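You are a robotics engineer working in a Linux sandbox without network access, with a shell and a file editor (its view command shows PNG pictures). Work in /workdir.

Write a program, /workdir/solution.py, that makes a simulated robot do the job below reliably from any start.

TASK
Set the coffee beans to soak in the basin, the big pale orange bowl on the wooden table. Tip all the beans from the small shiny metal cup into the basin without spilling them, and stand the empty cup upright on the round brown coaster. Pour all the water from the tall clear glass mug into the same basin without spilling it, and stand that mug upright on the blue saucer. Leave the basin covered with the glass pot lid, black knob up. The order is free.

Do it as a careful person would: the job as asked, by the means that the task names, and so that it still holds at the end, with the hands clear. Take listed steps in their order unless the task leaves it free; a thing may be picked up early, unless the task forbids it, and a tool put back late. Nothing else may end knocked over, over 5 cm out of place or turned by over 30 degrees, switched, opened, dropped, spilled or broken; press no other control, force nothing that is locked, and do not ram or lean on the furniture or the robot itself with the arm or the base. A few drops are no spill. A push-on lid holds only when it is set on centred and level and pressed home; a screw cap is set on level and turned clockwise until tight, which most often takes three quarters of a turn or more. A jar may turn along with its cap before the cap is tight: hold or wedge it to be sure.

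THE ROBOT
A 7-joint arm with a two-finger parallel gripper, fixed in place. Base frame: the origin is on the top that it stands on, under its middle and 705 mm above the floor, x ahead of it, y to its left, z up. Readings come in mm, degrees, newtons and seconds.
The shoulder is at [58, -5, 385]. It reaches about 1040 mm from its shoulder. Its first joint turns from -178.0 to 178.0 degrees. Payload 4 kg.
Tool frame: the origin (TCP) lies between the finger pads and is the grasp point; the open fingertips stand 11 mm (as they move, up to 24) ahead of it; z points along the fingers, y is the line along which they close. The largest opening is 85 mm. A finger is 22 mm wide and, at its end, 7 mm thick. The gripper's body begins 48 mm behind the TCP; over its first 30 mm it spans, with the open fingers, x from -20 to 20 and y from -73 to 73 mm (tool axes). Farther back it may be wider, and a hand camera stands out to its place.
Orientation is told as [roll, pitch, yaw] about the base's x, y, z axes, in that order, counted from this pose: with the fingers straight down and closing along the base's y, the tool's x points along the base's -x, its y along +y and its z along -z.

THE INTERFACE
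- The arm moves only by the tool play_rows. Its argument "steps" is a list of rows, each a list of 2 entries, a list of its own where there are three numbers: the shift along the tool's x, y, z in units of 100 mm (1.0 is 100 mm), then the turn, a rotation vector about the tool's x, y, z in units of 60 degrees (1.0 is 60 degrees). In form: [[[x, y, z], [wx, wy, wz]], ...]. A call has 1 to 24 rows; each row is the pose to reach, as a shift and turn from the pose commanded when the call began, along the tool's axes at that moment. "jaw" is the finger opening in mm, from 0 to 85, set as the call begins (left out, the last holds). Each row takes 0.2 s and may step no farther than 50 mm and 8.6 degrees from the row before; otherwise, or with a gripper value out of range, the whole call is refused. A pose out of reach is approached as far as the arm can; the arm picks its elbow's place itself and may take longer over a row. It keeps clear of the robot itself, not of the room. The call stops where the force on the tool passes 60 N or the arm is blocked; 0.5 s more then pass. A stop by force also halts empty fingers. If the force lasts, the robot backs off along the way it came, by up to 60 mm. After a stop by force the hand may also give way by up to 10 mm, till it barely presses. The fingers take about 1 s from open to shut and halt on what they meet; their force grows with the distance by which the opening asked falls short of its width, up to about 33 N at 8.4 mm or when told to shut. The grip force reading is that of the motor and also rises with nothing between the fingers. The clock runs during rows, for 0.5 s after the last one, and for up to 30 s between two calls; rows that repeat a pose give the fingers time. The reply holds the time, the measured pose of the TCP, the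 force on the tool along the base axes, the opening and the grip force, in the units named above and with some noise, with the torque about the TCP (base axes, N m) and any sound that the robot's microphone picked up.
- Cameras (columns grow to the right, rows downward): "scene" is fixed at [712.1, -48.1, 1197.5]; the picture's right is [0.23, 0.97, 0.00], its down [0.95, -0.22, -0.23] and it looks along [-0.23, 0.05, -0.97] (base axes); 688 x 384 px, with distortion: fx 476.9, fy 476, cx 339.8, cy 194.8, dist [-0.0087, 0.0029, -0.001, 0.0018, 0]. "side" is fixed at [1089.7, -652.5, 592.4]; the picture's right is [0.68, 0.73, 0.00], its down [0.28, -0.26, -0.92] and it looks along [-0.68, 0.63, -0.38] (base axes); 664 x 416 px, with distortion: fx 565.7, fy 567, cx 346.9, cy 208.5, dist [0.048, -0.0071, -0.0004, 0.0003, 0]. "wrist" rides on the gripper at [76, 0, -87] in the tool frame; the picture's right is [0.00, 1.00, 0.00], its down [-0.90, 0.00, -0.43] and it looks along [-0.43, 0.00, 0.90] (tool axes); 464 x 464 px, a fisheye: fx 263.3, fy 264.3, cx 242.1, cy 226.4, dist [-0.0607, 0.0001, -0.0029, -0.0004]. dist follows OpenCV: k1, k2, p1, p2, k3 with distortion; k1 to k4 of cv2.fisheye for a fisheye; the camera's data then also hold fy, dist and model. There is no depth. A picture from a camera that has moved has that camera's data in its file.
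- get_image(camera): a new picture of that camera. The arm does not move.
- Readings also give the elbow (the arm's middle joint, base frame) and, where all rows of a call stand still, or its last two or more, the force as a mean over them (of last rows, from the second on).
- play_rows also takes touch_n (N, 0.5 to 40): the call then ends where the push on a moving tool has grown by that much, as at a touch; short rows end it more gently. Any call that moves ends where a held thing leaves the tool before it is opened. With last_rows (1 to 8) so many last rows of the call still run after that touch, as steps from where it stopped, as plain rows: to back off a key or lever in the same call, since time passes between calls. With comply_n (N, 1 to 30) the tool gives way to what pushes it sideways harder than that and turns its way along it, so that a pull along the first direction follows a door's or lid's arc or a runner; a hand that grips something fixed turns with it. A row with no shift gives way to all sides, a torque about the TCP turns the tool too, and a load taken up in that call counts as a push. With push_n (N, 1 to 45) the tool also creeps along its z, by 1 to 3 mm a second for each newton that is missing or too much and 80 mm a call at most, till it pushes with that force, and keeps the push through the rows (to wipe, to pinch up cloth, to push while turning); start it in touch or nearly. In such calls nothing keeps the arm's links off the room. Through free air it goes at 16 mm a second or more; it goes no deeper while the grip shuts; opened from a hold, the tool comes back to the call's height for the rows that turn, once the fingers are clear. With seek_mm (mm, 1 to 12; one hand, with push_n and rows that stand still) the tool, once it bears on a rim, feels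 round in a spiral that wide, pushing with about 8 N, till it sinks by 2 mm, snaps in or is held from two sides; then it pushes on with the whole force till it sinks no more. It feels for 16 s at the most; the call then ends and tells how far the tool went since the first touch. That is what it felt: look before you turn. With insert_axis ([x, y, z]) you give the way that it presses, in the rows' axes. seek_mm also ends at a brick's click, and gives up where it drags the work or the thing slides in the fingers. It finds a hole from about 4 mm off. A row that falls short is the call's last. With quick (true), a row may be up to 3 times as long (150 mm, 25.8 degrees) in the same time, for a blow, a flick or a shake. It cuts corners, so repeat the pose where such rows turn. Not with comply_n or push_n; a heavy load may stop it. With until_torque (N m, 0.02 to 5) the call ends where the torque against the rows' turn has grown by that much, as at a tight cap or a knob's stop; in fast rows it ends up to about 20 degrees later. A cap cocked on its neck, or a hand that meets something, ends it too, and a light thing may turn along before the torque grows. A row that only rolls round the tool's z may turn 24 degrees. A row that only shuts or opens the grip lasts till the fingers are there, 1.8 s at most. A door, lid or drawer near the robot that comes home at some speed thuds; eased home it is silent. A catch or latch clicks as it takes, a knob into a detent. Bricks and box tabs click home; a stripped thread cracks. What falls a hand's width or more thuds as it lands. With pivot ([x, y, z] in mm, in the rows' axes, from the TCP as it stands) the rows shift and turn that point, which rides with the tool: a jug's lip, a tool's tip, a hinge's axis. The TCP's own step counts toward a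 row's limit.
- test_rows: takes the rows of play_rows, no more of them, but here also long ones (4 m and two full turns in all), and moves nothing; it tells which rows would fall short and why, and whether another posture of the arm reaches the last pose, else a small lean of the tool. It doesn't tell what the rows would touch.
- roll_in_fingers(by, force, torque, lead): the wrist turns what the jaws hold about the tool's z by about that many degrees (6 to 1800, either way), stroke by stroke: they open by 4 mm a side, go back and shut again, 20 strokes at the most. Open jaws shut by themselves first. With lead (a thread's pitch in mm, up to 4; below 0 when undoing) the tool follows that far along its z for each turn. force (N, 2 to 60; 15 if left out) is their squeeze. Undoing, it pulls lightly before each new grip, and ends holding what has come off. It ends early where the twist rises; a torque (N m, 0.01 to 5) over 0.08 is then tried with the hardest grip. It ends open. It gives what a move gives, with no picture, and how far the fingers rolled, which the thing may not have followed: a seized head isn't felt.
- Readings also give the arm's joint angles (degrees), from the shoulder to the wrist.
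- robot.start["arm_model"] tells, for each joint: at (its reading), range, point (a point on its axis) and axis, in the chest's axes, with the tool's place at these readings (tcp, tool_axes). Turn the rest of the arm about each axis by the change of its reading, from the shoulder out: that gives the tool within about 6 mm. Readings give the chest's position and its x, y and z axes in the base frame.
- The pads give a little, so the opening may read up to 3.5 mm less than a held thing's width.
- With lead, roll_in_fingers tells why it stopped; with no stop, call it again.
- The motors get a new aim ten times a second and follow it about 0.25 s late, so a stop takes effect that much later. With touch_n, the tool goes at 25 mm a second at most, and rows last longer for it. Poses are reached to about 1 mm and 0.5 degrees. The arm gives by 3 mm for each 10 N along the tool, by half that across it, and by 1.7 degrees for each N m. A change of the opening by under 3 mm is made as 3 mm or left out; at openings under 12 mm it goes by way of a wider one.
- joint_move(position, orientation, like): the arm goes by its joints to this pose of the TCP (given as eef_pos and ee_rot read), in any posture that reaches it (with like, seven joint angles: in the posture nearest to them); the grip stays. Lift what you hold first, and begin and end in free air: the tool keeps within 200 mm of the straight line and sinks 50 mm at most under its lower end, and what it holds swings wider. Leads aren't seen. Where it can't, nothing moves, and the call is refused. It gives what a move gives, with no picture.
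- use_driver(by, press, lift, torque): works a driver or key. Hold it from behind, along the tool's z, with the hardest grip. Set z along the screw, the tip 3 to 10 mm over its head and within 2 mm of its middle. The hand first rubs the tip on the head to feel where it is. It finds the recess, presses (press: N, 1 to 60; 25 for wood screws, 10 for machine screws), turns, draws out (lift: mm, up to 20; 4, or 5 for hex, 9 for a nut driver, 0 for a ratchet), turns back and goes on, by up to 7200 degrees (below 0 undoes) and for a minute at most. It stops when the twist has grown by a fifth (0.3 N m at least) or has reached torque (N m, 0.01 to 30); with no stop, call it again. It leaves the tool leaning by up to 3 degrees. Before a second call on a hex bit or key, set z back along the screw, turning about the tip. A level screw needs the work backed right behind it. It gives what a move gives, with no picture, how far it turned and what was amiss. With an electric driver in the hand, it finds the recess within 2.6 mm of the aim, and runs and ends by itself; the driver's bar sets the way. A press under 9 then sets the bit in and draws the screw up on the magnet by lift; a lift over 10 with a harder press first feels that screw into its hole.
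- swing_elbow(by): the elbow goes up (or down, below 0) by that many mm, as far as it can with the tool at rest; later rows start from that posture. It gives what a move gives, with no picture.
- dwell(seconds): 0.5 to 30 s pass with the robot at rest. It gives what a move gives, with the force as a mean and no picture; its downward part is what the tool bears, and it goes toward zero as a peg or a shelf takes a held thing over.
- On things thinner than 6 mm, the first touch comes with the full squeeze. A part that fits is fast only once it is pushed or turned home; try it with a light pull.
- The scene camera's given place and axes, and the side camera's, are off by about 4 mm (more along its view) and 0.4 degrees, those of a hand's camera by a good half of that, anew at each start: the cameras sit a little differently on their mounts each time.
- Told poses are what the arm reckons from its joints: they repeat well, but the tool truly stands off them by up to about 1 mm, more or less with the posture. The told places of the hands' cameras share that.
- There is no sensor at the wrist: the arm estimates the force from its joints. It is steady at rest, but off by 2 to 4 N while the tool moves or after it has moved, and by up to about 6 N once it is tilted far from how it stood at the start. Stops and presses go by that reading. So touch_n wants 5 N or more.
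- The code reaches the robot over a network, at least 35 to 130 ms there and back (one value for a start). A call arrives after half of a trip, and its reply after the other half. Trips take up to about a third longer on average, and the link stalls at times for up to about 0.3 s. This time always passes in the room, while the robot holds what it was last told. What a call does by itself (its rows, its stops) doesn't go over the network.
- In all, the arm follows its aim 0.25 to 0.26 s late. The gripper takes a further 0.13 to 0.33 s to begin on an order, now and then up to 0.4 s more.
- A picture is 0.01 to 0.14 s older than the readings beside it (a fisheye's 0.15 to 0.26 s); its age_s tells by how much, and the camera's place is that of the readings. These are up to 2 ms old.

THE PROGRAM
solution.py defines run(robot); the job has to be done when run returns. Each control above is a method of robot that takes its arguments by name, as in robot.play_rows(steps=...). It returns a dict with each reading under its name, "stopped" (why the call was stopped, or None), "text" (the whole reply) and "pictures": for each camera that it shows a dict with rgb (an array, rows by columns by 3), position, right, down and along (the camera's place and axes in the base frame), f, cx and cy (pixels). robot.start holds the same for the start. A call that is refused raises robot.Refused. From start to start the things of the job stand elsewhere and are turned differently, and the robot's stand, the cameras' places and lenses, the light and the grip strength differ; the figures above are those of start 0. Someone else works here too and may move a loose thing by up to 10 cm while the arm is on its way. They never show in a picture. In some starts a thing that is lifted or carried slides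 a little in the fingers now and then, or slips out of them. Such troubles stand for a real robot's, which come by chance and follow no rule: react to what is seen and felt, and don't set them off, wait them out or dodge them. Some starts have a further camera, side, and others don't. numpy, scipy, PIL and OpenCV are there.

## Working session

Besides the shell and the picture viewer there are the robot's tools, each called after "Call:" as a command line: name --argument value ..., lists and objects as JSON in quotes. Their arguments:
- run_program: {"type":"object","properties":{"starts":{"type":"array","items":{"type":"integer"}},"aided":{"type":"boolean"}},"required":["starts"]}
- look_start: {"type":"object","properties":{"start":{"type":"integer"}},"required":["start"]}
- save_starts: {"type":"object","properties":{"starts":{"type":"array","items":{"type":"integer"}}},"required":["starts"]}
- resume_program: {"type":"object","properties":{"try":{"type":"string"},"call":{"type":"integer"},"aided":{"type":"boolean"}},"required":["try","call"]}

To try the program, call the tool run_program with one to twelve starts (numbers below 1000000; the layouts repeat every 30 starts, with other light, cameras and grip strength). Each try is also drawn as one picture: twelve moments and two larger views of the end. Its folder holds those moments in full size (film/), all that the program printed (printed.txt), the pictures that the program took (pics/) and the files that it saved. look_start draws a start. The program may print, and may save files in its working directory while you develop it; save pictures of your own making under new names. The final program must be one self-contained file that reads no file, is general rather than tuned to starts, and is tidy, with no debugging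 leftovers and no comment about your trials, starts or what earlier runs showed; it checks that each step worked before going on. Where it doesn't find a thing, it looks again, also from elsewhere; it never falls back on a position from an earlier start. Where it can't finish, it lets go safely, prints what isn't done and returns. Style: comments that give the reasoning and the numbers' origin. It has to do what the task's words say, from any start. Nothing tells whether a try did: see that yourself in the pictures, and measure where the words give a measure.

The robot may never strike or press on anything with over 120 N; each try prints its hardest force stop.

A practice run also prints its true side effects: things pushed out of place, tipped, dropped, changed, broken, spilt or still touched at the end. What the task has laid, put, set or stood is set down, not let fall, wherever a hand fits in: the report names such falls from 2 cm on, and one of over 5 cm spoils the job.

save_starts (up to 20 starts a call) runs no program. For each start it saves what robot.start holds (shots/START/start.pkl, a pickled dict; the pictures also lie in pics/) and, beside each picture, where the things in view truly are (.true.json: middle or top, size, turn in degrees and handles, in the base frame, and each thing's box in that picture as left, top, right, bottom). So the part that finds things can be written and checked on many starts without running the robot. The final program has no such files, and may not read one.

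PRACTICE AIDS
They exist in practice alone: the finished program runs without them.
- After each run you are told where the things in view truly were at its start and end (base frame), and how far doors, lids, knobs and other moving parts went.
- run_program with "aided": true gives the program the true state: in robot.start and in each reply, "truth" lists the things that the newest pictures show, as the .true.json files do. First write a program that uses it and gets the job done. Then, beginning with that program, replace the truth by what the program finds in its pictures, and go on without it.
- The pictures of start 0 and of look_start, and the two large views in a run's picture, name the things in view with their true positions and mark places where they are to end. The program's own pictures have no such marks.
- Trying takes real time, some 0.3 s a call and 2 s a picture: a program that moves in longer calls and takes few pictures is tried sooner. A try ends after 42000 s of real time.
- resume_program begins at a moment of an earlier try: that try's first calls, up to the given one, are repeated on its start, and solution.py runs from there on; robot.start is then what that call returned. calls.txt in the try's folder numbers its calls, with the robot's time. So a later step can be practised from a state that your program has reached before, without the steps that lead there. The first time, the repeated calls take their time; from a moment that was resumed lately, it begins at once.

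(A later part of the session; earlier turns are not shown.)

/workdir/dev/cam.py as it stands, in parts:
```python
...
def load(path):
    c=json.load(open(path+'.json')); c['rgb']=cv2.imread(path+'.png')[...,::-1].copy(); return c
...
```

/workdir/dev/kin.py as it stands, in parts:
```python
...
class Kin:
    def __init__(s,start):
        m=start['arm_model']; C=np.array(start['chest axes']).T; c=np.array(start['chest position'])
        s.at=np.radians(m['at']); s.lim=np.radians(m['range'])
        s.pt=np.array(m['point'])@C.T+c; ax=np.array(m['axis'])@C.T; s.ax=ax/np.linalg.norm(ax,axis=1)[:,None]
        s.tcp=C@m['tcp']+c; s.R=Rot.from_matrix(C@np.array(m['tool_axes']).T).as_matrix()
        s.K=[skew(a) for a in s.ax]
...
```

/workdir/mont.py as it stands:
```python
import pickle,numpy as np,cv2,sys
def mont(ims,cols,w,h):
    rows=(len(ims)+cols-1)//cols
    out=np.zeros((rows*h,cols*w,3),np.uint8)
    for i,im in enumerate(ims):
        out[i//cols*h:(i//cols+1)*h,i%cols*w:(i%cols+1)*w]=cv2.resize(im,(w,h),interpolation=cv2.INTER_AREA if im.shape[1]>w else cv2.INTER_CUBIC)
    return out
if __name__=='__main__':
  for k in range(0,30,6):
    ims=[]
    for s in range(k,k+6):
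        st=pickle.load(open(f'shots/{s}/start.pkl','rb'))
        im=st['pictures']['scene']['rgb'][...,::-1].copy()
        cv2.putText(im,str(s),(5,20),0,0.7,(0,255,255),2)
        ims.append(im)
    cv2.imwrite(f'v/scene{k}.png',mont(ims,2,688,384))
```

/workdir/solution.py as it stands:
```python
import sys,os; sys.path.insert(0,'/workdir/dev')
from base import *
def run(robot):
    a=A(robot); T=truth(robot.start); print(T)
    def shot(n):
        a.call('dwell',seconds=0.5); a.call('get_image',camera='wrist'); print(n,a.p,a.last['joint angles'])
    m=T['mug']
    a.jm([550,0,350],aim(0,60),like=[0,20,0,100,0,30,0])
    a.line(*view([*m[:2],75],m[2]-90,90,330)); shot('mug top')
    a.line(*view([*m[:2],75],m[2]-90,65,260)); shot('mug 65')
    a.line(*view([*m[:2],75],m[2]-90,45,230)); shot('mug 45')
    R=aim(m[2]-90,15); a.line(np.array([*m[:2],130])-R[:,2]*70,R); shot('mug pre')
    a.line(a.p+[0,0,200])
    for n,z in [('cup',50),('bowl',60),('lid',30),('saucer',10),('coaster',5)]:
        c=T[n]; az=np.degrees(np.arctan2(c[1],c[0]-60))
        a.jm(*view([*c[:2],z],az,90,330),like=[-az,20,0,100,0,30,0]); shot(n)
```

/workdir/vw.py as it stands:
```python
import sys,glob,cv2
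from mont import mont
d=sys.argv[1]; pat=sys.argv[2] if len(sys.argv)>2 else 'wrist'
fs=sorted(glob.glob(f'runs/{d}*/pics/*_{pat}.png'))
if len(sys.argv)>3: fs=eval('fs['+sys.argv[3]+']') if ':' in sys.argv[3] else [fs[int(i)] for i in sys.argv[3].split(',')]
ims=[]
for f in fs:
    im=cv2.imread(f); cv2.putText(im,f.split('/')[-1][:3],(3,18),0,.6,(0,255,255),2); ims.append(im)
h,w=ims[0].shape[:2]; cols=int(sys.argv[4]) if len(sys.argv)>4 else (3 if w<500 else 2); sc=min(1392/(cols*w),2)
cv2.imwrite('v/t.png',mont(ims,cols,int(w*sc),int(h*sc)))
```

View /workdir/v/t.png

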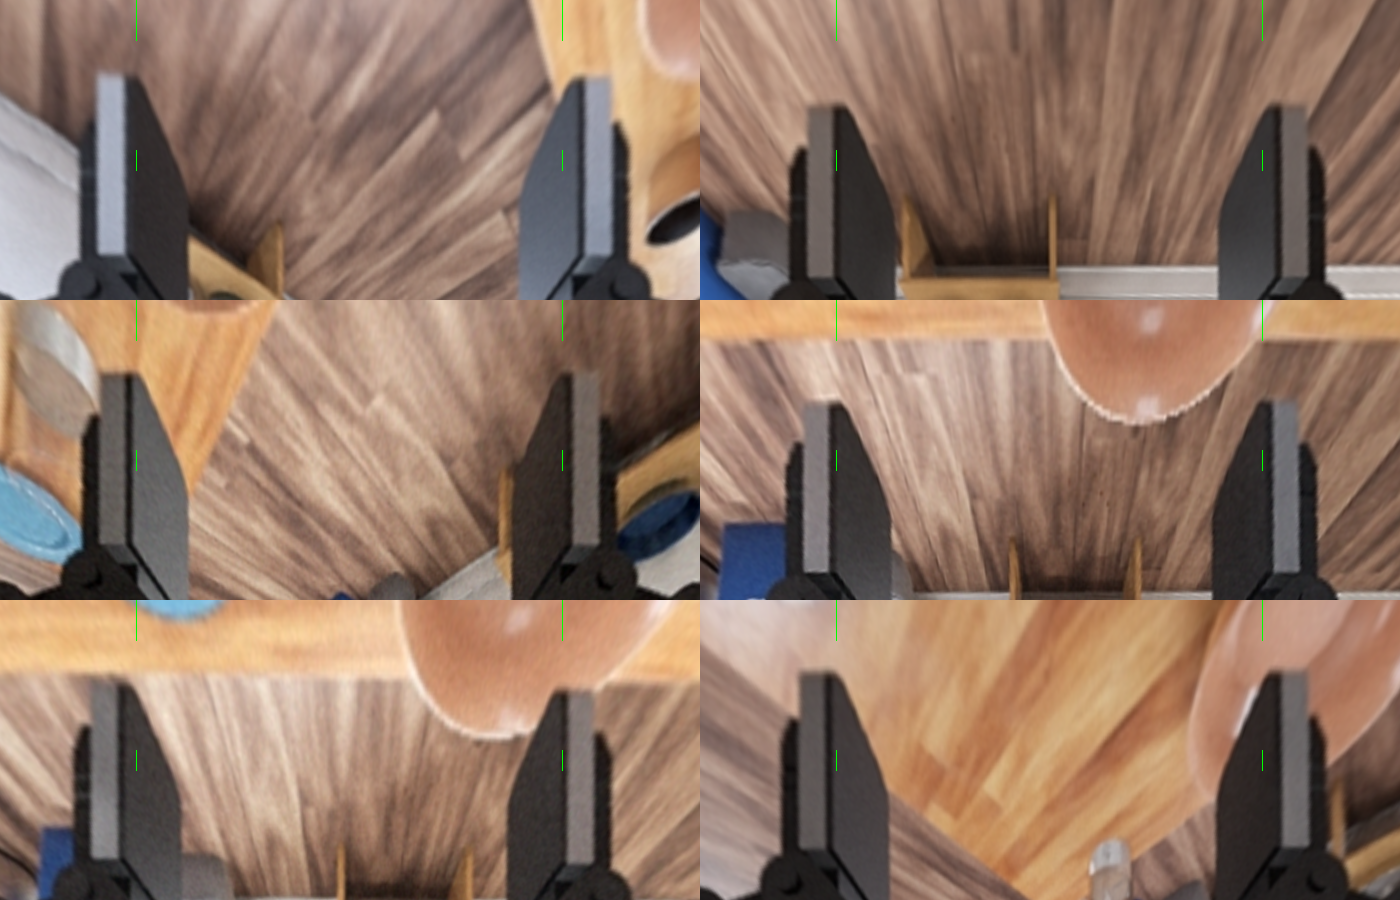

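```bash
cd /workdir; mkdir -p src; cat > src/10_geometry.py <<'E'
import itertools
from dataclasses import dataclass, replace

import cv2
import numpy as np
from scipy import ndimage, optimize
from scipy.spatial.transform import Rotation

# ----------------------------------------------------------------------------------------------
# Geometry. Lengths are in mm and angles in degrees, in the base frame; the table top is z = 0.
# ----------------------------------------------------------------------------------------------

UP = np.array([0.0, 0.0, 1.0])
FINGERS_DOWN = np.diag([-1.0, 1.0, -1.0])  # tool axes at ee_rot = [0, 0, 0]

# Outer radius and height of each thing, measured from pictures. The mug is without its handle.
SIZE = {"basin": (94, 86), "cup": (31.5, 70), "coaster": (48, 6),
        "mug": (39, 150), "saucer": (75, 16), "lid": (107, 56)}
HANDLE_REACH, HANDLE_TOP = 78, 130  # the mug's handle: from the mug's axis, and over the table


def wrap(angle):
    return (np.asarray(angle, float) + 180) % 360 - 180


def heading(angle):
    """Level unit vector(s) at this azimuth."""
    a = np.radians(angle)
    return np.stack([np.cos(a), np.sin(a), np.zeros_like(a)], -1)


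def azimuth(v):
    v = np.asarray(v, float)
    return np.degrees(np.arctan2(v[..., 1], v[..., 0]))


def turn(axis, angle):
    """Rotation matrices about unit axes; both arguments broadcast."""
    v = np.asarray(axis, float) * np.radians(angle)[..., None]
    return Rotation.from_rotvec(v.reshape(-1, 3)).as_matrix().reshape(v.shape + (3,))


def rotvec(R):
    return Rotation.from_matrix(R.reshape(-1, 3, 3)).as_rotvec().reshape(R.shape[:-1])


def apply(R, v):
    return (R @ np.asarray(v, float)[..., None])[..., 0]


def at_height(xy, z):
    return np.array([xy[0], xy[1], z], float)


def hand_axes(az, dip):
    """Tool axes with the fingers pointing along azimuth az, dip below level, camera on top."""
    level = np.array([[0.0, 0, 1], [0, -1, 0], [1, 0, 0]])
    return turn(UP, az) @ turn([0, 1, 0], dip) @ level


class Path:
    """Tool poses p[..., step, 3] and R[..., step, 3, 3]; leading axes hold alternatives."""

    def __init__(self, p, R):
        p, R = np.asarray(p, float), np.asarray(R, float)
        shape = np.broadcast_shapes(p.shape[:-1], R.shape[:-2], (1,))
        self.p, self.R = np.broadcast_to(p, shape + (3,)), np.broadcast_to(R, shape + (3, 3))

    def __len__(self):
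        return self.p.shape[-2]

    def __add__(self, other):
        lead = np.broadcast_shapes(self.p.shape[:-2], other.p.shape[:-2])
        p = [np.broadcast_to(a.p, lead + a.p.shape[-2:]) for a in (self, other)]
        R = [np.broadcast_to(a.R, lead + a.R.shape[-3:]) for a in (self, other)]
        return Path(np.concatenate(p, -2), np.concatenate(R, -3))

    def __getitem__(self, steps):
        return Path(self.p[..., steps, :], self.R[..., steps, :, :])

    def pick(self, index):
        return Path(self.p[index], self.R[index])

    def at(self, s):
        """Poses at the fractional steps s."""
        i = np.clip(np.floor(s).astype(int), 0, len(self) - 2)
        a, b, f = self[i], self[i + 1], (s - i)[:, None]
        w = rotvec(b.R @ a.R.swapaxes(-1, -2)) * f
        return Path(a.p + (b.p - a.p) * f, turn(w, np.degrees(1)) @ a.R)

    def split(self, parts):
        return self.at(np.linspace(0, len(self) - 1, parts * (len(self) - 1) + 1))

    def extent(self):
        """Length and turn of each step."""
        w = rotvec(self[1:].R @ self[:-1].R.swapaxes(-1, -2))
        return (np.linalg.norm(np.diff(self.p, axis=-2), axis=-1),
                np.degrees(np.linalg.norm(w, axis=-1)))


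# ----------------------------------------------------------------------------------------------
# The arm's kinematics, to foresee which grasps and pours it can follow to their end.
# ----------------------------------------------------------------------------------------------

class Kinematics:
    def __init__(self, start):
        model = start["arm_model"]
        chest, axes = np.array(start["chest position"]), np.array(start["chest axes"])
        self.zero, self.limits = np.array(model["at"]), np.array(model["range"], float)
        self.points = chest + np.array(model["point"]) @ axes
        self.axes = np.array(model["axis"]) @ axes
        self.axes /= np.linalg.norm(self.axes, axis=1, keepdims=True)
        self.tcp = chest + np.array(model["tcp"]) @ axes
        self.tool = Rotation.from_matrix((np.array(model["tool_axes"]) @ axes).T).as_matrix()
        self.shoulder = at_height(self.points[0], self.points[1, 2])
        chain = np.array([self.points[1], self.points[3], self.points[5], self.tcp])
        self.upper, self.fore, self.hand = np.linalg.norm(np.diff(chain, axis=0), axis=1)

    def forward(self, q):
        """TCP, tool axes, and each joint's point and axis, for joint angles q[n, 7]."""
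        R, t = np.tile(np.eye(3), (len(q), 1, 1)), np.zeros((len(q), 3))
        points, axes = np.empty((2, len(q), 7, 3))
        change = np.radians(q - self.zero)[..., None, None]
        for i in range(7):
            points[:, i], axes[:, i] = R @ self.points[i] + t, R @ self.axes[i]
            K = np.cross(np.eye(3), self.axes[i])
            R = R @ (np.eye(3) + np.sin(change[:, i]) * K + (1 - np.cos(change[:, i])) * (K @ K))
            t = points[:, i] - R @ self.points[i]
        return R @ self.tcp + t, R @ self.tool, points, axes

    def step(self, q, p, R):
        """One least-squares step toward the poses, which is close to how the arm itself moves.

        Also gives the pose error before the step (a radian counts as 300 mm) and the joint
        motion that a unit of tool motion costs, which soars near a singular posture.
        """
        tcp, tool, points, axes = self.forward(q)
        Jt = np.concatenate([np.cross(axes, tcp[:, None] - points) / 300, axes], -1)
        error = np.concatenate([(p - tcp) / 300, rotvec(R @ tool.swapaxes(1, 2))], -1)
        G = np.linalg.inv(Jt.swapaxes(1, 2) @ Jt + 4e-4 * np.eye(6))
        q = q + np.clip(np.degrees(apply(Jt, apply(G, error))), -40, 40)
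        return (np.clip(q, *self.limits.T), 300 * np.linalg.norm(error, axis=1),
                np.sqrt(np.trace(G, axis1=1, axis2=2)))

    def postures(self, p, R):
        """Elbow-up joint angles for poses p[n], R[n], and the index of the pose of each.

        The closed form for a spherical shoulder and wrist gives three leans of the elbow and
        both bends of the wrist; a few steps then take up the small offsets between the links.
        """
        combos = list(itertools.product(range(len(p)), (-35, 0, 35), (1, -1)))
        index, lean, bend = np.array(combos).T
        p, R, y = p[index], R[index], [0, 1, 0]
        u = p - self.hand * R[:, :, 2] - self.shoulder
        d = np.linalg.norm(u, axis=1)
        u /= d[:, None]

        def corner(a, b, opposite):
            return np.degrees(np.arccos(np.clip((a**2 + b**2 - opposite**2) / (2 * a * b), -1, 1)))

        def zyz(M, sign):
            return (azimuth(M[:, :2, 2] * sign), azimuth(M[:, 2, :2] * sign * [-1, 1]),
                    np.ravel(sign) * np.degrees(np.arccos(np.clip(M[:, 2, 2], -1, 1))))

        q4 = 180 - corner(self.upper, self.fore, d)
        rise = np.degrees(np.arccos(u[:, 2])) - corner(self.upper, d, self.fore)
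        upper = turn(u, lean) @ turn(UP, azimuth(u)) @ turn(y, rise)
        q1, q3, q2 = zyz(upper, np.where(rise < 0, -1, 1)[:, None])
        q5, q7, q6 = zyz((upper @ turn(y, q4)).swapaxes(1, 2) @ R @ turn(UP, 180), bend[:, None])
        q = np.clip(np.stack([q1, q2, -q3, q4, -q5, q6, -q7], 1), *self.limits.T)
        for _ in range(6):
            q, error, _ = self.step(q, p, R)
        return q[error < 1], index[error < 1]
E
cat > src/20_planner.py <<'E'


# ----------------------------------------------------------------------------------------------
# Planning: many grasps, pours and set-downs are followed through with the kinematics, and the
# one that stays farthest from joint ends, singular postures and obstacles is taken.
# ----------------------------------------------------------------------------------------------

# Balls (x, y, z, radius; tool frame) that cover the open hand, measured from side pictures:
# fingers, linkage, palm, the box under it, the camera, the white module on top, the wrist.
HAND = np.array([(0, s * y, z, r) for s in (1, -1) for y, z, r in
                 ((48, 4, 14), (55, -25, 18), (55, -52, 23), (55, -78, 23))]
                + [(0, 0, -72, 30), (-34, 0, -102, 31), (82, 0, -97, 23), (54, 27, -150, 31),
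                   (54, -27, -150, 31), (0, 0, -270, 50), (0, 0, -310, 65)]
                + [(0, 0, z, 42) for z in (-120, -155, -190, -230)], float)
CAMERA = np.array([76.0, 0, -87])  # the wrist camera in the tool frame
LINK_RADIUS = 55
# The robot's own stand, measured from pictures: its plate, the camera pole and the arm's column.
PLATE_MIDDLE, PLATE_HALF, PLATE_TOP = np.array([22, 43]), np.array([112, 175]), 105
POSTS = [(-50, 165, 32, 1200), (60, 0, 55, 440)]
# Ground farther than this from every known thing may hold other things, up to about this high.
KNOWN_GROUND, CLUTTER_TOP = 170, 240
AZIMUTHS = np.arange(-180, 180, 15.0)
LIFT = 30  # a first small lift, from which a thing that slips out lands upright


@dataclass
class Grip:
    """How an upright vessel is held: fingers dipping by `dip`, the TCP `height` over its foot."""
    name: str
    dip: float
    height: float
    handle: float = None  # azimuth of the handle, from the direction of the fingers

    def tool(self, foot, axes):
        """Tool poses for poses of the vessel, whose x axis runs along the fingers."""
        return Path(foot + apply(axes, [0, 0, self.height]), axes @ hand_axes(0, self.dip))

    def upright(self, xy, az, heights):
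        feet = np.array([at_height(xy, z) for z in heights])
        return self.tool(feet, turn(UP, np.asarray(az)[..., None]))

    def balls(self):
        """Balls that cover the held vessel's outline, in the tool frame."""
        radius, top = SIZE[self.name]
        points = [(radius - 8) * heading(a) + [0, 0, z] for a in range(0, 360, 45)
                  for z in np.linspace(8, top - 8, 2 + top // 40)]
        if self.handle is not None:
            points += [(HANDLE_REACH - 8) * heading(self.handle) + [0, 0, z]
                       for z in (45, 70, 95, HANDLE_TOP - 8)]
        points = (np.array(points) - [0, 0, self.height]) @ hand_axes(0, self.dip)
        return np.column_stack([points, np.full(len(points), 10.0)])


def place_balls(balls, p, R):
    return p[..., None, :] + balls[:, :3] @ R.swapaxes(-1, -2)


def gap_to_post(points, x, y, radius, top):
    beside = np.hypot(points[..., 0] - x, points[..., 1] - y) - radius
    above = points[..., 2] - top
    return np.where((beside > 0) & (above > 0), np.hypot(beside, above), np.maximum(beside, above))


def shortfall(value, enough):
    """A cost of 0 where the value is enough, growing to 1 as it falls to zero."""
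    return np.maximum(1 - value / enough, 0) ** 2


class Planner:
    def __init__(self, kinematics, where):
        self.kin = kinematics
        self.where = where  # name -> (x, y) of the things on the table, kept up by the caller

    def posts(self, ignore):
        """The things as upright cylinders; the lid as its flat glass and its knob."""
        found = []
        for name, xy in self.where.items():
            if name in ignore:
                continue
            if name == "lid":
                found += [(*xy, SIZE[name][0], 28), (*xy, 20, SIZE[name][1])]
            else:
                found.append((*xy, *SIZE[name]))
            if name == "mug":
                found.append((*xy, HANDLE_REACH, HANDLE_TOP))
        return found

    def clearance(self, points, radii, ignore):
        """Least gap between the balls and the things on the table or the robot's stand."""
        outside = np.abs(points[..., :2] - PLATE_MIDDLE) - PLATE_HALF
        outside = np.concatenate([outside, points[..., 2:] - PLATE_TOP], -1)
        gap = np.linalg.norm(np.maximum(outside, 0), axis=-1)
        for post in POSTS + self.posts(ignore):
            gap = np.minimum(gap, gap_to_post(points, *post))
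        return (gap - radii).min(-1)

    def posture_cost(self, q, ignore=(), load=None):
        """Cost of the postures q[n, 7]; infinite where one is at a joint's end or too near."""
        tcp, tool, joints, _ = self.kin.forward(q)
        hand = place_balls(HAND, tcp, tool)
        fore = joints[:, 5:6] + (joints[:, 3:4] - joints[:, 5:6]) * np.linspace(0.2, 1, 5)[:, None]
        upper = joints[:, 3:4] + (joints[:, 1:2] - joints[:, 3:4]) * np.c_[[0.2, 0.4]]
        balls = np.concatenate([hand, fore, upper], 1)
        radii = np.concatenate([HAND[:, 3], np.full(7, LINK_RADIUS)])
        gap = np.minimum(self.clearance(balls, radii, ignore), (balls[..., 2] - radii).min(1) + 10)
        if load is not None:
            gap = np.minimum(gap, self.clearance(place_balls(load, tcp, tool), load[:, 3], ignore))
        known = np.array(list(self.where.values()) + [PLATE_MIDDLE * [1, -1]])
        astray = np.linalg.norm(balls[:, :, None, :2] - known, axis=-1).min(-1) + radii
        depth = np.minimum(astray - KNOWN_GROUND, CLUTTER_TOP - (balls[..., 2] - radii)).max(1)
        margin = np.minimum(q - self.kin.limits[:, 0], self.kin.limits[:, 1] - q).min(1)
        cost = (4 * shortfall(gap, 40) + 4 * shortfall(margin, 25)
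                + (np.maximum(depth, 0) / 100) ** 2 + shortfall(joints[:, 3, 2] - 250, 250) * 4)
        return np.where((gap < 4) | (margin < 3), np.inf, cost)

    def follow(self, q, path, ignore=(), load=None):
        """Follow path[n] from the postures q[n]: the postures at the end and the worst cost."""
        q, cost = q.copy(), np.zeros(len(q))
        p = np.broadcast_to(path.p, (len(q),) + path.p.shape[-2:])
        R = np.broadcast_to(path.R, (len(q),) + path.R.shape[-3:])
        for i in range(len(path)):
            live = np.flatnonzero(np.isfinite(cost))
            if not len(live):
                break
            now = q[live]
            for _ in range(3):
                now, error, effort = self.kin.step(now, p[live, i], R[live, i])
            here = self.posture_cost(now, ignore, load) + (effort / 8) ** 2
            q[live], cost[live] = now, np.maximum(cost[live], np.where(error > 3, np.inf, here))
        return q, cost

    def swing(self, start, end, steps=12):
        """Paths between poses that differ by a turn about the vertical, curving round the column."""
        f = np.linspace(0, 1, steps + 1)
        a, b = start.p - self.kin.shoulder, end.p - self.kin.shoulder
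        sweep = wrap(azimuth(b) - azimuth(a))
        reach = np.hypot(a[..., 0], a[..., 1]) * (1 - f) + np.hypot(b[..., 0], b[..., 1]) * f
        height = a[..., 2] * (1 - f) + b[..., 2] * f
        p = reach[..., None] * heading(azimuth(a) + sweep * f) + height[..., None] * UP
        yaw = sweep + wrap(azimuth(end.R[..., 1]) - azimuth(start.R[..., 1]) - sweep)
        return Path(self.kin.shoulder + p, turn(UP, yaw * f) @ start.R)

    def carry_height(self, name, start, end):
        """Height of a carried thing's foot that clears by 35 mm what stands along its way."""
        way = self.swing(Path(at_height(start, 0), np.eye(3)), Path(at_height(end, 0), np.eye(3)))
        reach = max(SIZE[name][0], HANDLE_REACH) + 30
        return 35 + max([SIZE["basin"][1]] + [
            top for x, y, radius, top in self.posts([name])
            if np.hypot(way.p[:, 0] - x, way.p[:, 1] - y).min() < radius + reach])

    # -- vessels -------------------------------------------------------------------------------

    @staticmethod
    def approach(grip, xy, az):
        """From the view down on the vessel, by way of a pose 85 mm short of it, to the grasp."""
        az = np.asarray(az)[..., None]
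        grasp = grip.upright(xy, az[..., 0], [0])
        ready = Path(grasp.p - 85 * grasp.R[..., 2], grasp.R)
        # At a dip of 45 degrees the camera still sees straight down past the palm. The view is
        # from 20 mm short of the axis and 180 mm over the rim, with the fingers 50 mm above it.
        axes = hand_axes(az, 45)
        view = Path(at_height(xy, SIZE[grip.name][1] + 180) - 20 * heading(az)
                    - apply(axes, CAMERA), axes)
        back = Path(ready.p * [1, 1, 0] + [0, 0, SIZE[grip.name][1] + 45], hand_axes(az, 35))
        return view + back + ready + grasp

    @staticmethod
    def pour(grip, basin, az, side, last_tilt):
        """Tip the vessel toward `side` of the fingers' direction az, with its lip over the basin.

        The lip stays 25 mm short of the basin's middle, as what leaves it flies on a little, and
        at each tilt it is as low as keeps vessel and hand 14 mm clear of the rim.
        """
        radius, top = SIZE[grip.name]
        tilts = np.linspace(0, last_tilt, 1 + int(last_tilt // 10))
        axes = turn(heading(side + 90), tilts)
        feet = -25 * heading(side) - apply(axes, radius * heading(side) + top * UP)
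        local = grip.tool(feet, axes)
        balls = np.vstack([HAND, grip.balls()])
        points, room = place_balls(balls, local.p, local.R), balls[:, 3] + 14
        beside = np.maximum(np.hypot(points[..., 0], points[..., 1]) - SIZE["basin"][0], 0)
        over_rim = SIZE["basin"][1] + np.sqrt(np.maximum(room**2 - beside**2, 0))
        lip = (np.where(beside < room, over_rim, room + 15) - points[..., 2]).max(1)
        yaw = turn(UP, np.asarray(az)[..., None])
        feet = at_height(basin, 0) + apply(yaw, feet + lip[:, None] * UP)
        return grip.tool(feet, yaw @ axes), tilts, lip

    def grasps(self, grips, azimuths, keep):
        """The best ways to reach and lift: (cost, grip, azimuth, first posture, last posture)."""
        found = []
        for grip, az in zip(grips, azimuths):
            if not len(az):
                continue
            xy = self.where[grip.name]
            path = self.approach(grip, xy, az) + grip.upright(xy, az, [LIFT])
            first, index = self.kin.postures(path.p[:, 0], path.R[:, 0])
            last, cost = self.follow(first, path.split(2).pick(index), [grip.name])
            found += [(cost[i], grip, az[index[i]], first[i], last[i])
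                      for i in np.flatnonzero(np.isfinite(cost))]
        return sorted(found, key=lambda option: option[0])[:keep]

    def carry(self, grip, start, end):
        """From the pose `start` straight up, round the column, and down (or up) to `end`."""
        foot = self.carry_height(grip.name, start.p.reshape(-1, 3)[0], end.p.reshape(-1, 3)[0])
        a, b = (Path(np.maximum(e.p, [-np.inf, -np.inf, foot + grip.height]), e.R)
                for e in (start, end))
        return (start + a).split(2)[:-1] + self.swing(a, b) + (b + end).split(2)[1:]

    def pours(self, grip, q, start, sides, last_tilt, keep):
        """The best ways to carry from the poses start[n] at postures q[n] and to pour.

        Each is (cost, n, azimuth, side, posture before tipping).
        """
        found = []
        for side in sides:
            if grip.handle is not None and abs(wrap(side - grip.handle)) < 60:
                continue  # the handle would hang under the stream
            tips, tilts, lip = self.pour(grip, self.where["basin"], AZIMUTHS, side, last_tilt)
            wrists = tips.p - self.kin.hand * tips.R[..., 2] - self.kin.shoulder
            usable = np.linalg.norm(wrists, axis=-1).max(1) < self.kin.upper + self.kin.fore
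            if not usable.any():
                continue
            n, k = np.array(list(itertools.product(range(len(q)), np.flatnonzero(usable)))).T
            way = self.carry(grip, start.pick(n), tips[:1].pick(k))
            over, cost = self.follow(q[n], way, [grip.name], grip.balls())
            live = np.flatnonzero(np.isfinite(cost))
            n, k, over, cost = n[live], k[live], over[live], cost[live]
            cost += self.follow(over, tips.pick(k), [grip.name, "basin"], grip.balls())[1]
            cost += (lip[tilts >= 70].mean() - 100) / 40  # the longer the fall, the more splash
            cost += way.extent()[1].sum(1)[live] / 300  # less turning on the way is calmer
            found += [(cost[i], n[i], AZIMUTHS[k[i]], side, over[i])
                      for i in np.flatnonzero(np.isfinite(cost))]
        return sorted(found, key=lambda option: option[0])[:keep]

    def set_downs(self, grip, q, start, target):
        """Cost of carrying from the pose `start` to the target, for each of the AZIMUTHS."""
        xy, top = self.where[target], SIZE[target][1]
        way = self.carry(grip, start, grip.upright(xy, AZIMUTHS, [top + LIFT]))
        ignore = [grip.name, target]
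        over, cost = self.follow(np.tile(q, (len(AZIMUTHS), 1)), way, ignore, grip.balls())
        leave = self.approach(grip, xy, AZIMUTHS)[::-1]
        cost += self.follow(over, Path(leave.p + top * UP, leave.R).split(2), ignore)[1]
        return cost + way.extent()[1].sum(1) / 300

    def whole_pours(self, grips, azimuths, sides, last_tilt, target, handle=None):
        """Grasps that go on to a pour and a set-down, best first: (cost, grip, azimuth, posture)."""
        found = []
        options = self.grasps(grips, azimuths, keep=24)
        for cost, grip, az, first, lifted in options:
            if handle is not None:
                grip = replace(grip, handle=float(wrap(handle - az)))
            start = grip.upright(self.where[grip.name], [az], [LIFT])
            if len(found) > 3 and cost > min(option[0] for option in found):
                break
            for more, _, az2, side, over in self.pours(grip, lifted[None], start, sides, last_tilt, 2):
                upright = self.pour(grip, self.where["basin"], az2, side, last_tilt)[0][:1]
                last = self.set_downs(grip, over, upright, target).min()
                if np.isfinite(last):
                    found.append((cost + more + last, grip, az, first, (cost, more, last, az2, side)))
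        return sorted(found, key=lambda option: option[0])
E
cat > tplan.py <<'E'
import pickle,json,glob,time,sys
exec(open('src/10_geometry.py').read()+open('src/20_planner.py').read())
np.set_printoptions(precision=1,suppress=True,linewidth=170)
NM={'cup of coffee beans':'cup','popcorn bowl':'basin','cork coaster':'coaster','glass mug':'mug','saucer':'saucer','glass pot lid':'lid'}
def layout(s):
    st=pickle.load(open(f'shots/{s}/start.pkl','rb')); W={}
    for f in glob.glob(f'shots/{s}/pics/*.true.json'):
        for t in json.load(open(f))['things']:
            c=np.array(t['centre'])
            if NM[t['name']]=='mug': c=c-19.5*heading(t['yaw']); h=t['yaw']
            W[NM[t['name']]]=c[:2]
    return st,W,h
if __name__=='__main__':
  for s in eval(sys.argv[1]):
    st,W,h=layout(s); P=Planner(Kinematics(st),W)
    t=time.time()
    r=P.whole_pours([Grip('cup',d,42) for d in (25,35)],[AZIMUTHS]*2,(-60,-30,0,30,60),130,'coaster')
    print(s,'cup',round(time.time()-t,1),len(r),*( [round(r[0][0],1),r[0][1].dip,r[0][2],r[0][3],np.array(r[0][4])] if r else []))
    t=time.time(); az=h+np.arange(-50,51,10.)
    r=P.whole_pours([Grip('mug',d,90) for d in (15,30)],[az]*2,(-90,-60,-30,0,30,60,90),120,'saucer',h)
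    print(s,'mug',round(time.time()-t,1),len(r),*( [round(r[0][0],1),r[0][1].dip,r[0][2],r[0][3],np.array(r[0][4])] if r else []), 'rel',wrap(h-azimuth(W['mug']-[60,0])).round(),np.hypot(*(W['mug']-[60,0])).round())
E
OMP_NUM_THREADS=1 python3 tplan.py "range(0,6)"
```

```text
0 cup 9.5 48 6.9 25 -45.0 [  8.4  70.3 -37.5  68.8 -87.5 -70.6  59.5] [  0.9   3.3   2.8 -60.  -30. ]
0 mug 6.4 33 5.9 30 206.0 [ -25.6   36.8    0.   119.6 -141.   -61.8   20.9] [  0.2   3.6   2.2 -75.  -90. ] rel -121.0 296.0
1 cup 10.1 46 6.7 35 -75.0 [  19.3   62.1  -40.5  101.1 -111.9  -85.9    7.6] [  1.1   3.4   2.2 -90.  -30. ]
1 mug 0.0 0 rel -172.0 905.0
2 cup 9.2 12 9.9 35 0.0 [ 61.4  60.7 -41.1 108.7 -89.5 -79.2  21.5] [  0.2   5.    4.6 -30.  -30. ]
2 mug 7.4 42 8.0 30 110.0 [-15.9  53.2   0.   77.2 144.6 -81.9 -38.6] [  0.4   5.    2.6 105.   90. ] rel 63.0 479.0
3 cup 9.7 48 6.0 35 -105.0 [  48.1   58.5   42.   110.     4.4   45.4 -123.4] [   1.1    2.6    2.2 -105.     0. ]
3 mug 4.7 31 6.5 15 -31.0 [ -56.8   68.9   37.7   47.5   97.   -52.5 -103.3] [  0.9   3.2   2.3 -90.  -30. ] rel 79.0 868.0
4 cup 9.0 48 6.8 35 -30.0 [  89.2   67.5    0.    60.1 -141.3  -80.8   44.4] [  1.2   3.    2.6 -45.  -30. ]
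4 mug 7.4 48 5.7 30 75.0 [-47.3  39.8   0.  111.  138.5 -64.4 -27.2] [  0.7   2.8   2.2 120.   30. ] rel 39.0 357.0
5 cup 8.7 48 7.7 35 165.0 [ -8.9  59.5 -41.6 116.2   8.3  50.2 130.1] [ 1.1  3.3  3.4 90.   0. ]
5 mug 0.0 0 rel -154.0 828.0
```

```bash
cd /workdir; cat > src/30_arm.py <<'E'


# ----------------------------------------------------------------------------------------------
# Moving the arm.
# ----------------------------------------------------------------------------------------------

class Setback(Exception):
    """A step did not work; the job looks afresh and tries it again."""


class Arm:
    ROW_TIME, MOST_ROWS = 0.2, 24

    def __init__(self, robot, planner):
        self.robot, self.planner, self.kin = robot, planner, planner.kin
        self.note(robot.start)

    def note(self, reply):
        self.reply = reply
        self.p, self.q = np.array(reply["eef_pos"], float), np.array(reply["joint angles"], float)
        roll_pitch_yaw = Rotation.from_euler("xyz", reply["ee_rot"], degrees=True)
        self.R = roll_pitch_yaw.as_matrix() @ FINGERS_DOWN
        self.gap = reply["finger_gap"]
        return reply["stopped"]

    @property
    def here(self):
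        return Path(self.p, self.R)

    def shifted(self, by):
        return Path(self.p + by, self.R)

    def rows(self, path):
        """Poses as rows: shifts in units of 100 mm and turns in units of 60 degrees."""
        shifts = (path.p - self.p) @ self.R / 100
        turns = np.degrees(rotvec(self.R.T @ path.R)) / 60
        return np.stack([shifts, turns], 1).tolist()

    def move(self, path, speed=170, spin=30, **options):
        """Go through the poses at up to `speed` mm/s and `spin` deg/s; tells why it stopped, if so.

        The arm rests between two calls, so each call eases in and out over two rows.
        """
        path = self.here + path
        length, angle = path.extent()
        clock = np.r_[0, np.cumsum(np.maximum(length / speed, angle / spin) + 1e-6)] / self.ROW_TIME
        calls = int(np.ceil(clock[-1] / (self.MOST_ROWS - 2)))
        count = int(np.ceil(clock[-1] / calls)) + 2
        pace = np.minimum(np.minimum(np.arange(count), np.arange(count)[::-1]) + 1, 3)
        for call in range(calls):
            times = (call + np.cumsum(pace) / pace.sum()) * clock[-1] / calls
            part = path.at(np.interp(times, clock, np.arange(len(path))))
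            stopped = self.note(self.robot.play_rows(steps=self.rows(part), **options))
            if stopped:
                return stopped
        return None

    def go(self, path, **options):
        """A move that has to arrive."""
        stopped = self.move(path, **options)
        length, angle = (self.here + path[-1:]).extent()
        if stopped or length[0] > 8 or angle[0] > 4:
            raise Setback(f"a move fell short ({stopped or 'out of reach'})")

    def can_follow(self, path):
        """Ask the arm whether it could go through these poses, thinned out to one call's rows."""
        steps = np.unique(np.linspace(0, len(path) - 1, self.MOST_ROWS).round().astype(int))
        try:
            reply = self.robot.test_rows(steps=self.rows(path[steps]))
        except self.robot.Refused:
            return False
        print('TEST', reply['text'])
        return "row" not in str(reply.get("would fall short", "")).replace("no row", "")

    def jaw(self, opening):
        """Set the fingers; seven rows at rest cover their delay and about 1 s of travel."""
        rest = [[[0, 0, 0], [0, 0, 0]]] * 7
        self.note(self.robot.play_rows(steps=rest, jaw=opening))
        return self.gap

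    def rest(self, seconds):
        self.note(self.robot.dwell(seconds=seconds))

    def travel(self, goal, load=None, ignore=()):
        """Go to the posture `goal` by the joints, directly if that is clear, else over the top."""
        def raised(q):  # upper arm nearer upright, which lifts the hand and draws it in
            return q * [1, 0.3, 1, 0.85, 1, 1, 1]

        def lifted(q, height):
            p, R = self.kin.forward(q[None])[:2]
            p = p + max(height - p[0, 2], 0) * UP
            for _ in range(6):
                q = self.kin.step(q.reshape(1, 7), p, R)[0][0]
            return q

        def middle(a, b):  # elbow over the shoulder, hand half way out
            return np.array([(a[0] + b[0]) / 2, 10, 0, 85, (a[4] + b[4]) / 2,
                             (a[5] + b[5]) / 2, (a[6] + b[6]) / 2])

        a, b = lifted(self.q, 380), lifted(goal, 380)
        routes = [[], [a], [b], [a, b], [raised(self.q), raised(goal)], [a, middle(a, b), b],
                  [a, raised(a), raised(b), b]]
        best = (np.inf, None)
        for stops in routes:
            corners = [self.q] + stops + [goal]
            q = np.vstack([np.linspace(u, v, 16) for u, v in zip(corners, corners[1:])])
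            tcp = self.kin.forward(q)[0]
            cost = self.planner.posture_cost(q[1:], ignore, load).max() + 0.3 * len(stops)
            cost += max(min(tcp[0, 2], tcp[-1, 2], 280) - tcp[:, 2].min(), 0) / 10
            if cost < best[0]:
                best = (cost, corners)
        if best[1] is None:
            raise Setback("no clear way to the next posture")
        for u, v in zip(best[1], best[1][1:]):
            self.joint_leg(u, v)

    def joint_leg(self, start, goal):
        """joint_move allows a bow of 200 mm and a sag of 50, so wide swings are halved."""
        if np.abs(goal - start).max() < 1:
            return
        tcp, tool = self.kin.forward(np.linspace(start, goal, 12))[:2]
        bow = np.linalg.norm(tcp - np.linspace(tcp[0], tcp[-1], 12), axis=1).max()
        if bow < 130 and tcp[:, 2].min() > min(tcp[0, 2], tcp[-1, 2]) - 30:
            angles = Rotation.from_matrix(tool[-1] @ FINGERS_DOWN).as_euler("xyz", degrees=True)
            try:
                stopped = self.note(self.robot.joint_move(
                    position=tcp[-1].tolist(), orientation=angles.tolist(), like=goal.tolist()))
            except self.robot.Refused as refusal:
                if np.abs(goal - start).max() < 40:
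                    raise Setback(f"the arm refused a move ({refusal})")
            else:
                if stopped:
                    raise Setback(f"a move fell short ({stopped})")
                return
        self.joint_leg(start, (start + goal) / 2)
        self.joint_leg((start + goal) / 2, goal)
E
cat > dev/exp1.py <<'E'

np.set_printoptions(precision=1,suppress=True,linewidth=170)
NM={'cup of coffee beans':'cup','popcorn bowl':'basin','cork coaster':'coaster','glass mug':'mug','saucer':'saucer','glass pot lid':'lid'}
import time
def run(robot):
    W={}; H={}
    def truth(o):
        for t in o['truth']:
            if t['name'] not in NM: print(t); continue
            c=np.array(t['centre'])
            if NM[t['name']]=='mug': c=c-19.5*heading(t['yaw']); H['h']=t['yaw']
            W[NM[t['name']]]=c[:2]; H[NM[t['name']]]=t
    truth(robot.start)
    P=Planner(Kinematics(robot.start),W); arm=Arm(robot,P)
    def pic(c='wrist'): truth(robot.get_image(camera=c))
    def st(n,name):
        arm.rest(1.0); truth(arm.reply); r=arm.reply; t=H[name]
        print(n,r['t'],arm.p,arm.q,'F',r['contact_force'],r['moment'],r['finger_gap'],r['grip_force'],t['centre'],t['tilt'],{k:v for k,v in t.items() if k not in('name','centre','size','yaw','tilt','foot_top_z','handles')},r.get('sound',''))
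    for name,target in (('cup','coaster'),('mug','saucer')):
        if name=='cup':
            sides,last=(-60,-30,0,30,60),130
            r=P.whole_pours([Grip('cup',d,42) for d in (25,35)],[AZIMUTHS]*2,sides,last,target)
        else:
            sides,last=(-90,-60,-30,0,30,60,90),120
            az=H['h']+np.arange(-50,51,10.)
            r=P.whole_pours([Grip('mug',d,90) for d in (15,30)],[az]*2,sides,last,target,H['h'])
        _,grip,az,q,info=r[0]; print(grip,az,q,info)
        arm.travel(q); pic(); st('view',name)
        ap=P.approach(grip,W[name],az); arm.go(ap[1:3]); pic(); st('ready',name)
        print(arm.move(P.approach(grip,W[name],az)[3:],speed=40,touch_n=8)); st('at',name)
        arm.jaw(0); st('grip',name)
        arm.go(arm.shifted(LIFT*UP),speed=50); st('lift',name); pic()
        start=Path(arm.p[None,None],arm.R)
        _,_,az2,side,over=P.pours(grip,arm.q[None],start,sides,last,1)[0]
        tips,tilts,lip=P.pour(grip,W['basin'],az2,side,last); print(az2,side,over,lip)
        way=P.carry(grip,arm.here,tips[:1]); print(arm.can_follow(way+tips))
        arm.go(way); st('over',name); pic()
        arm.go(tips[:6],spin=20); pic('side')
        for i in range(6,len(tips),2):
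            arm.go(tips[i:i+2],spin=8); pic('side'); st(tilts[min(i+1,len(tilts)-1)],name)
        arm.rest(2); pic(); pic('scene')
        arm.go(tips[::-1],spin=30); st('back',name); pic()
        c=P.set_downs(grip,arm.q,arm.here,target); az3=AZIMUTHS[c.argmin()]; top=SIZE[target][1]
        arm.go(P.carry(grip,arm.here,grip.upright(W[target],az3,[top+LIFT]))); st('above',name); pic()
        print(arm.move(grip.upright(W[target],az3,[-6]),speed=10,touch_n=6)); st('down',name)
        arm.jaw(85); st('open',name)
        lv=P.approach(grip,W[target],az3)[::-1]; arm.go(Path(lv.p+(arm.p-lv.p[0]),lv.R),speed=100); pic(); st('left',name)
E
cat src/10*.py src/20*.py src/30*.py dev/exp1.py > solution.py
```

```text
(no output)
```

Call:
run_program --starts '[4]' --aided true

```text
start 4: the program ran to its end; ended at 197 s after 100 calls; force stops 0; side effects: none; picture: runs/006_start4/film.png
truly, at the start (base frame, mm): cup of coffee beans middle [269.0, 522.0, 35.0], turned -172.0 degrees; popcorn bowl middle [446.0, 376.0, 43.0], turned -176.0 degrees; cork coaster middle [187.0, 770.0, 3.0], turned -174.0 degrees; glass mug middle [424.0, -79.0, 75.0], turned 25.0 degrees; saucer middle [454.0, 125.0, 8.0], turned -40.0 degrees; glass pot lid middle [150.0, 350.0, 28.0], turned -90.0 degrees
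truly, at the end (base frame, mm): cup of coffee beans middle [188.0, 775.0, 41.0], turned -56.0 degrees; popcorn bowl middle [446.0, 376.0, 43.0], turned -176.0 degrees; cork coaster middle [187.0, 770.0, 3.0], turned -174.0 degrees; glass mug middle [459.0, 145.0, 80.0], turned 69.0 degrees; saucer middle [454.0, 125.0, 8.0], turned -40.0 degrees; glass pot lid middle [150.0, 350.0, 28.0], turned -90.0 degrees
truly, parts that move: coffee mill drawer slides from 0 (shut) to 75 (open) mm: 0 at the start, 0 to 0 on the way, 0 at the end; coffee mill crank turns from 0 (shut) to 360 (open) degrees: 0 at the start, 0 to 0 on the way, 0 at the end
 0.0] 85.3 0.0 [424.0, -79.0, 75.0] 0 {} 
ready 123.4 [ 387.4 -158.2  132.3] [-57.7  62.6   0.8  95.4 139.2 -76.5 -15.8] F [-0.5, 0.6, -0.4] [0.06, -0.23, -0.06] 85.3 0.1 [424.0, -79.0, 75.0] 0 {} 
None
at 129.1 [407.  -89.2  91.9] [-53.2  66.2  -2.3 102.9 132.3 -65.4 -10.8] F [-0.7, -3.6, 4.5] [0.09, -0.24, 0.02] 85.3 0.1 [424.0, -78.0, 75.0] 1 {} 
grip 133.3 [406.8 -88.9  91.5] [-53.3  66.3  -2.3 102.9 132.2 -65.4 -10.7] F [-1.1, -3.0, 2.9] [0.2, -0.08, 0.07] 76.7 19.7 [424.0, -78.0, 75.0] 1 {} 
lift 136.7 [407.2 -87.7 120. ] [-53.4  62.4  -2.7 104.6 132.9 -66.7 -12.7] F [0.4, 1.4, -7.3] [0.28, -0.17, -0.09] 76.7 19.6 [425.0, -77.0, 104.0] 1 {} 
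135.0 30 [  8.8  72.4 -16.5  52.1 144.7 -89.5 -52.2] [252.  248.3 240.3 226.2 185.9 161.7 139.6 126.6 113.1 101.9  99.7  98.8  98.2]
TEST every row is in reach
True
over 143.2 [507.1 359.6 191.3] [  8.8  72.4 -16.4  52.4 144.5 -89.4 -52. ] F [0.1, 0.7, -3.5] [-0.14, -0.31, 0.08] 76.3 18.4 [506.0, 381.0, 171.0] 0 {} 
70.0 152.2 [538.  351.5 142.8] [ 25.2  44.8 -10.4 106.  150.2  -2.  -29. ] F [-0.1, 0.3, -6.2] [-0.03, 0.02, 0.05] 76.3 18.9 [560.0, 366.0, 130.0] 71 {} 
90.0 157.4 [527.6 353.7 141.6] [ 36.9  46.7  -8.4 118.1 147.   29.8 -28.5] F [0.6, 0.2, -5.5] [0.14, 0.14, 0.07] 76.3 18.8 [552.0, 368.0, 135.0] 90 {} 
110.0 162.7 [511.8 358.3 155.6] [ 51.3  53.8  -4.7 124.5 139.8  58.8 -29.2] F [1.5, -0.4, -3.9] [0.07, 0.19, 0.1] 76.3 19.7 [537.0, 372.0, 157.0] 110 {} 
120.0 166.7 [502.  361.6 161.2] [ 58.9  59.6  -2.7 124.3 133.   70.8 -29.2] F [1.1, 1.0, -5.0] [0.02, -0.14, -0.07] 76.3 18.8 [527.0, 376.0, 166.0] 121 {} 
back 176.3 [508.2 359.2 192.6] [ 10.6  71.8 -11.5  52.  140.6 -91.2 -50.6] F [0.4, 1.4, -3.1] [-0.05, -0.16, 0.07] 76.3 19.2 [508.0, 380.0, 172.0] 0 {} 
above 181.0 [453.8 125.1 134.9] [-15.6  65.6  -6.8  84.8 143.6 -78.6 -25.7] F [1.6, 1.3, -2.5] [-0.16, -0.09, 0.35] 76.3 18.8 [459.0, 145.0, 114.0] 0 {} 
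stopped in row 8: the force on the tool changed by as much as was asked; the commanded pose now lies on the row's line, as far along as the tool got
down 188.5 [454.3 125.1 100.7] [-15.4  69.9  -7.   82.5 144.3 -77.1 -24.7] F [-0.2, 0.9, -3.5] [-0.04, -0.19, 0.03] 76.3 18.5 [459.0, 146.0, 80.0] 0 {} 
open 192.3 [454.4 124.8 101. ] [-15.3  69.5  -6.8  82.8 144.3 -76.8 -24.8] F [-0.2, -0.6, 1.8] [0.15, -0.07, 0.15] 85.3 0.0 [459.0, 146.0, 80.0] 0 {} 
left 197.1 [460.1 114.  224.8] [-10.6  46.4  -3.1  91.5 146.8 -76.  -34.1] F [1.0, 1.0, 0.4] [0.07, -0.03, -0.04] 85.3 0.0 [459.0, 145.0, 80.0] 0 {}
```

```bash
cd /workdir; head -22 runs/006*/printed.txt | cut -c1-250; python3 vw.py 006 side 1: 3; cp v/t.png v/t2.png; python3 vw.py 006 wrist 1: 4
```

```text
Grip(name='cup', dip=35, height=42, handle=None) -30.0 [  89.2   67.5    0.    60.1 -141.3  -80.8   44.4] (np.float64(1.2179048724814505), np.float64(2.9719725308979448), np.float64(2.648841141244096), np.float64(-45.0), -30)
view 19.4 [257.9 528.4 134.4] [  87.8   67.6   -3.2   60.4 -138.4  -81.6   42.8] F [1.4, 1.1, -0.9] [0.02, 0.17, 0.02] 85.3 0.1 [269.0, 522.0, 35.0] 0 {} 
ready 22.6 [209.1 556.2  90.9] [  95.4   83.7   -1.4   37.5 -136.9  -96.8   44.1] F [0.4, 0.5, 0.7] [0.13, 0.14, 0.16] 85.3 0.0 [269.0, 522.0, 35.0] 0 {} 
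None
at 28.4 [269.3 522.3  42.5] [  91.1   83.5    0.7   49.2 -135.6  -85.3   39.3] F [0.5, 1.6, 0.0] [-0.02, 0.07, -0.13] 85.3 0.1 [269.0, 522.0, 35.0] 0 {} 
grip 32.5 [269.3 522.3  42.6] [  91.2   83.5    0.7   49.3 -135.6  -85.3   39.2] F [0.6, 1.5, 0.0] [-0.01, 0.07, -0.13] 61.6 19.6 [269.0, 522.0, 35.0] 0 {} 
lift 35.9 [269. 522.  72.] [  91.    80.     0.1   51.8 -135.1  -86.2   39.7] F [0.6, 1.4, -1.1] [-0.19, -0.16, -0.06] 61.6 19.5 [269.0, 522.0, 64.0] 0 {} 
-45.0 -30 [  73.9   70.9    3.5   58.9 -136.   -84.3   44.5] [172.  169.5 165.3 159.3 151.8 143.1 133.4 122.9 114.7 109.3 104.1  99.4 118.8 138.3]
TEST every row is in reach
True
over 40.7 [432.1 431.1 144.1] [  73.7   70.8    3.3   58.9 -136.   -84.2   45. ] F [0.7, 0.0, -0.6] [-0.05, 0.07, 0.01] 61.6 20.3 [432.0, 431.0, 136.0] 1 {} 
70.0 49.7 [429.7 435.9 142.9] [  55.2   42.4    8.7  113.  -131.8    8.2   19.2] F [0.5, 0.6, -2.0] [0.05, 0.15, 0.0] 61.6 19.7 [428.0, 443.0, 140.0] 70 {} 
90.0 54.9 [432.2 427.1 140.8] [  44.7   47.8   10.9  121.9 -134.5   41.7   26.2] F [1.1, -1.3, -1.0] [0.39, 0.04, 0.25] 61.6 19.8 [430.0, 434.0, 141.0] 90 {} 
110.0 60.2 [435.5 414.9 138.8] [  30.3   59.5    7.   123.2 -128.4   68.1   30.2] F [-0.8, 0.2, -1.3] [0.21, -0.2, 0.05] 61.2 19.0 [435.0, 422.0, 138.0] 107 {} 
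130.0 65.4 [439.5 401.7 180. ] [  18.7   67.5    2.3  120.7 -118.    85.7   29.1] F [0.1, -0.5, -1.7] [0.23, -0.07, 0.01] 61.2 18.7 [439.0, 408.0, 182.0] 127 {} 
back 75.1 [430.9 430.2 144.2] [  73.7   70.9    2.8   58.9 -135.5  -84.8   44. ] F [0.1, 2.2, 0.4] [-0.1, 0.07, -0.13] 61.2 19.4 [433.0, 428.0, 138.0] 4 {} 
{'name': 'coffee pad', 'centre': [100.0, 1025.0, 18.0], 'size': [39.0, 39.0, 12.0], 'yaw': 180.0, 'tilt': 0, 'foot_top_z': [12.0, 24.0]}
{'name': 'coffee pad', 'centre': [100.0, 1025.0, 6.0], 'size': [39.0, 39.0, 12.0], 'yaw': 180.0, 'tilt': 0, 'foot_top_z': [0.0, 12.0]}
{'name': 'coffee mill', 'centre': [210.0, 1120.0, 83.0], 'size': [140.0, 140.0, 166.0], 'yaw': 90.0, 'tilt': 0, 'foot_top_z': [0.0, 166.0]}
{'name': 'coffee mill drawer', 'centre': [233.0, 1120.0, 32.0], 'handles': [[291.0, 1120.0, 37.0]], 'moves': 'slides', 'axis': [1.0, 0.0, 0.0], 'now': 0.0, 'shut_open': [0.0, 75.0]}
{'name': 'coffee carafe', 'centre': [-3.0, 1077.0, 58.0], 'size': [157.0, 120.0, 116.0], 'yaw': -10.0, 'tilt': 0, 'foot_top_z': [0.0, 116.0], 'handles': [[66.0, 1065.0, 65.0]]}
{'name': 'coffee dripper', 'centre': [-6.0, 1078.0, 159.0], 'size': [143.0, 113.0, 86.0], 'yaw': -10.0, 'tilt': 0, 'foot_top_z': [116.0, 202.0], 'handles': [[56.0, 1067.0, 166.0]]}
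```

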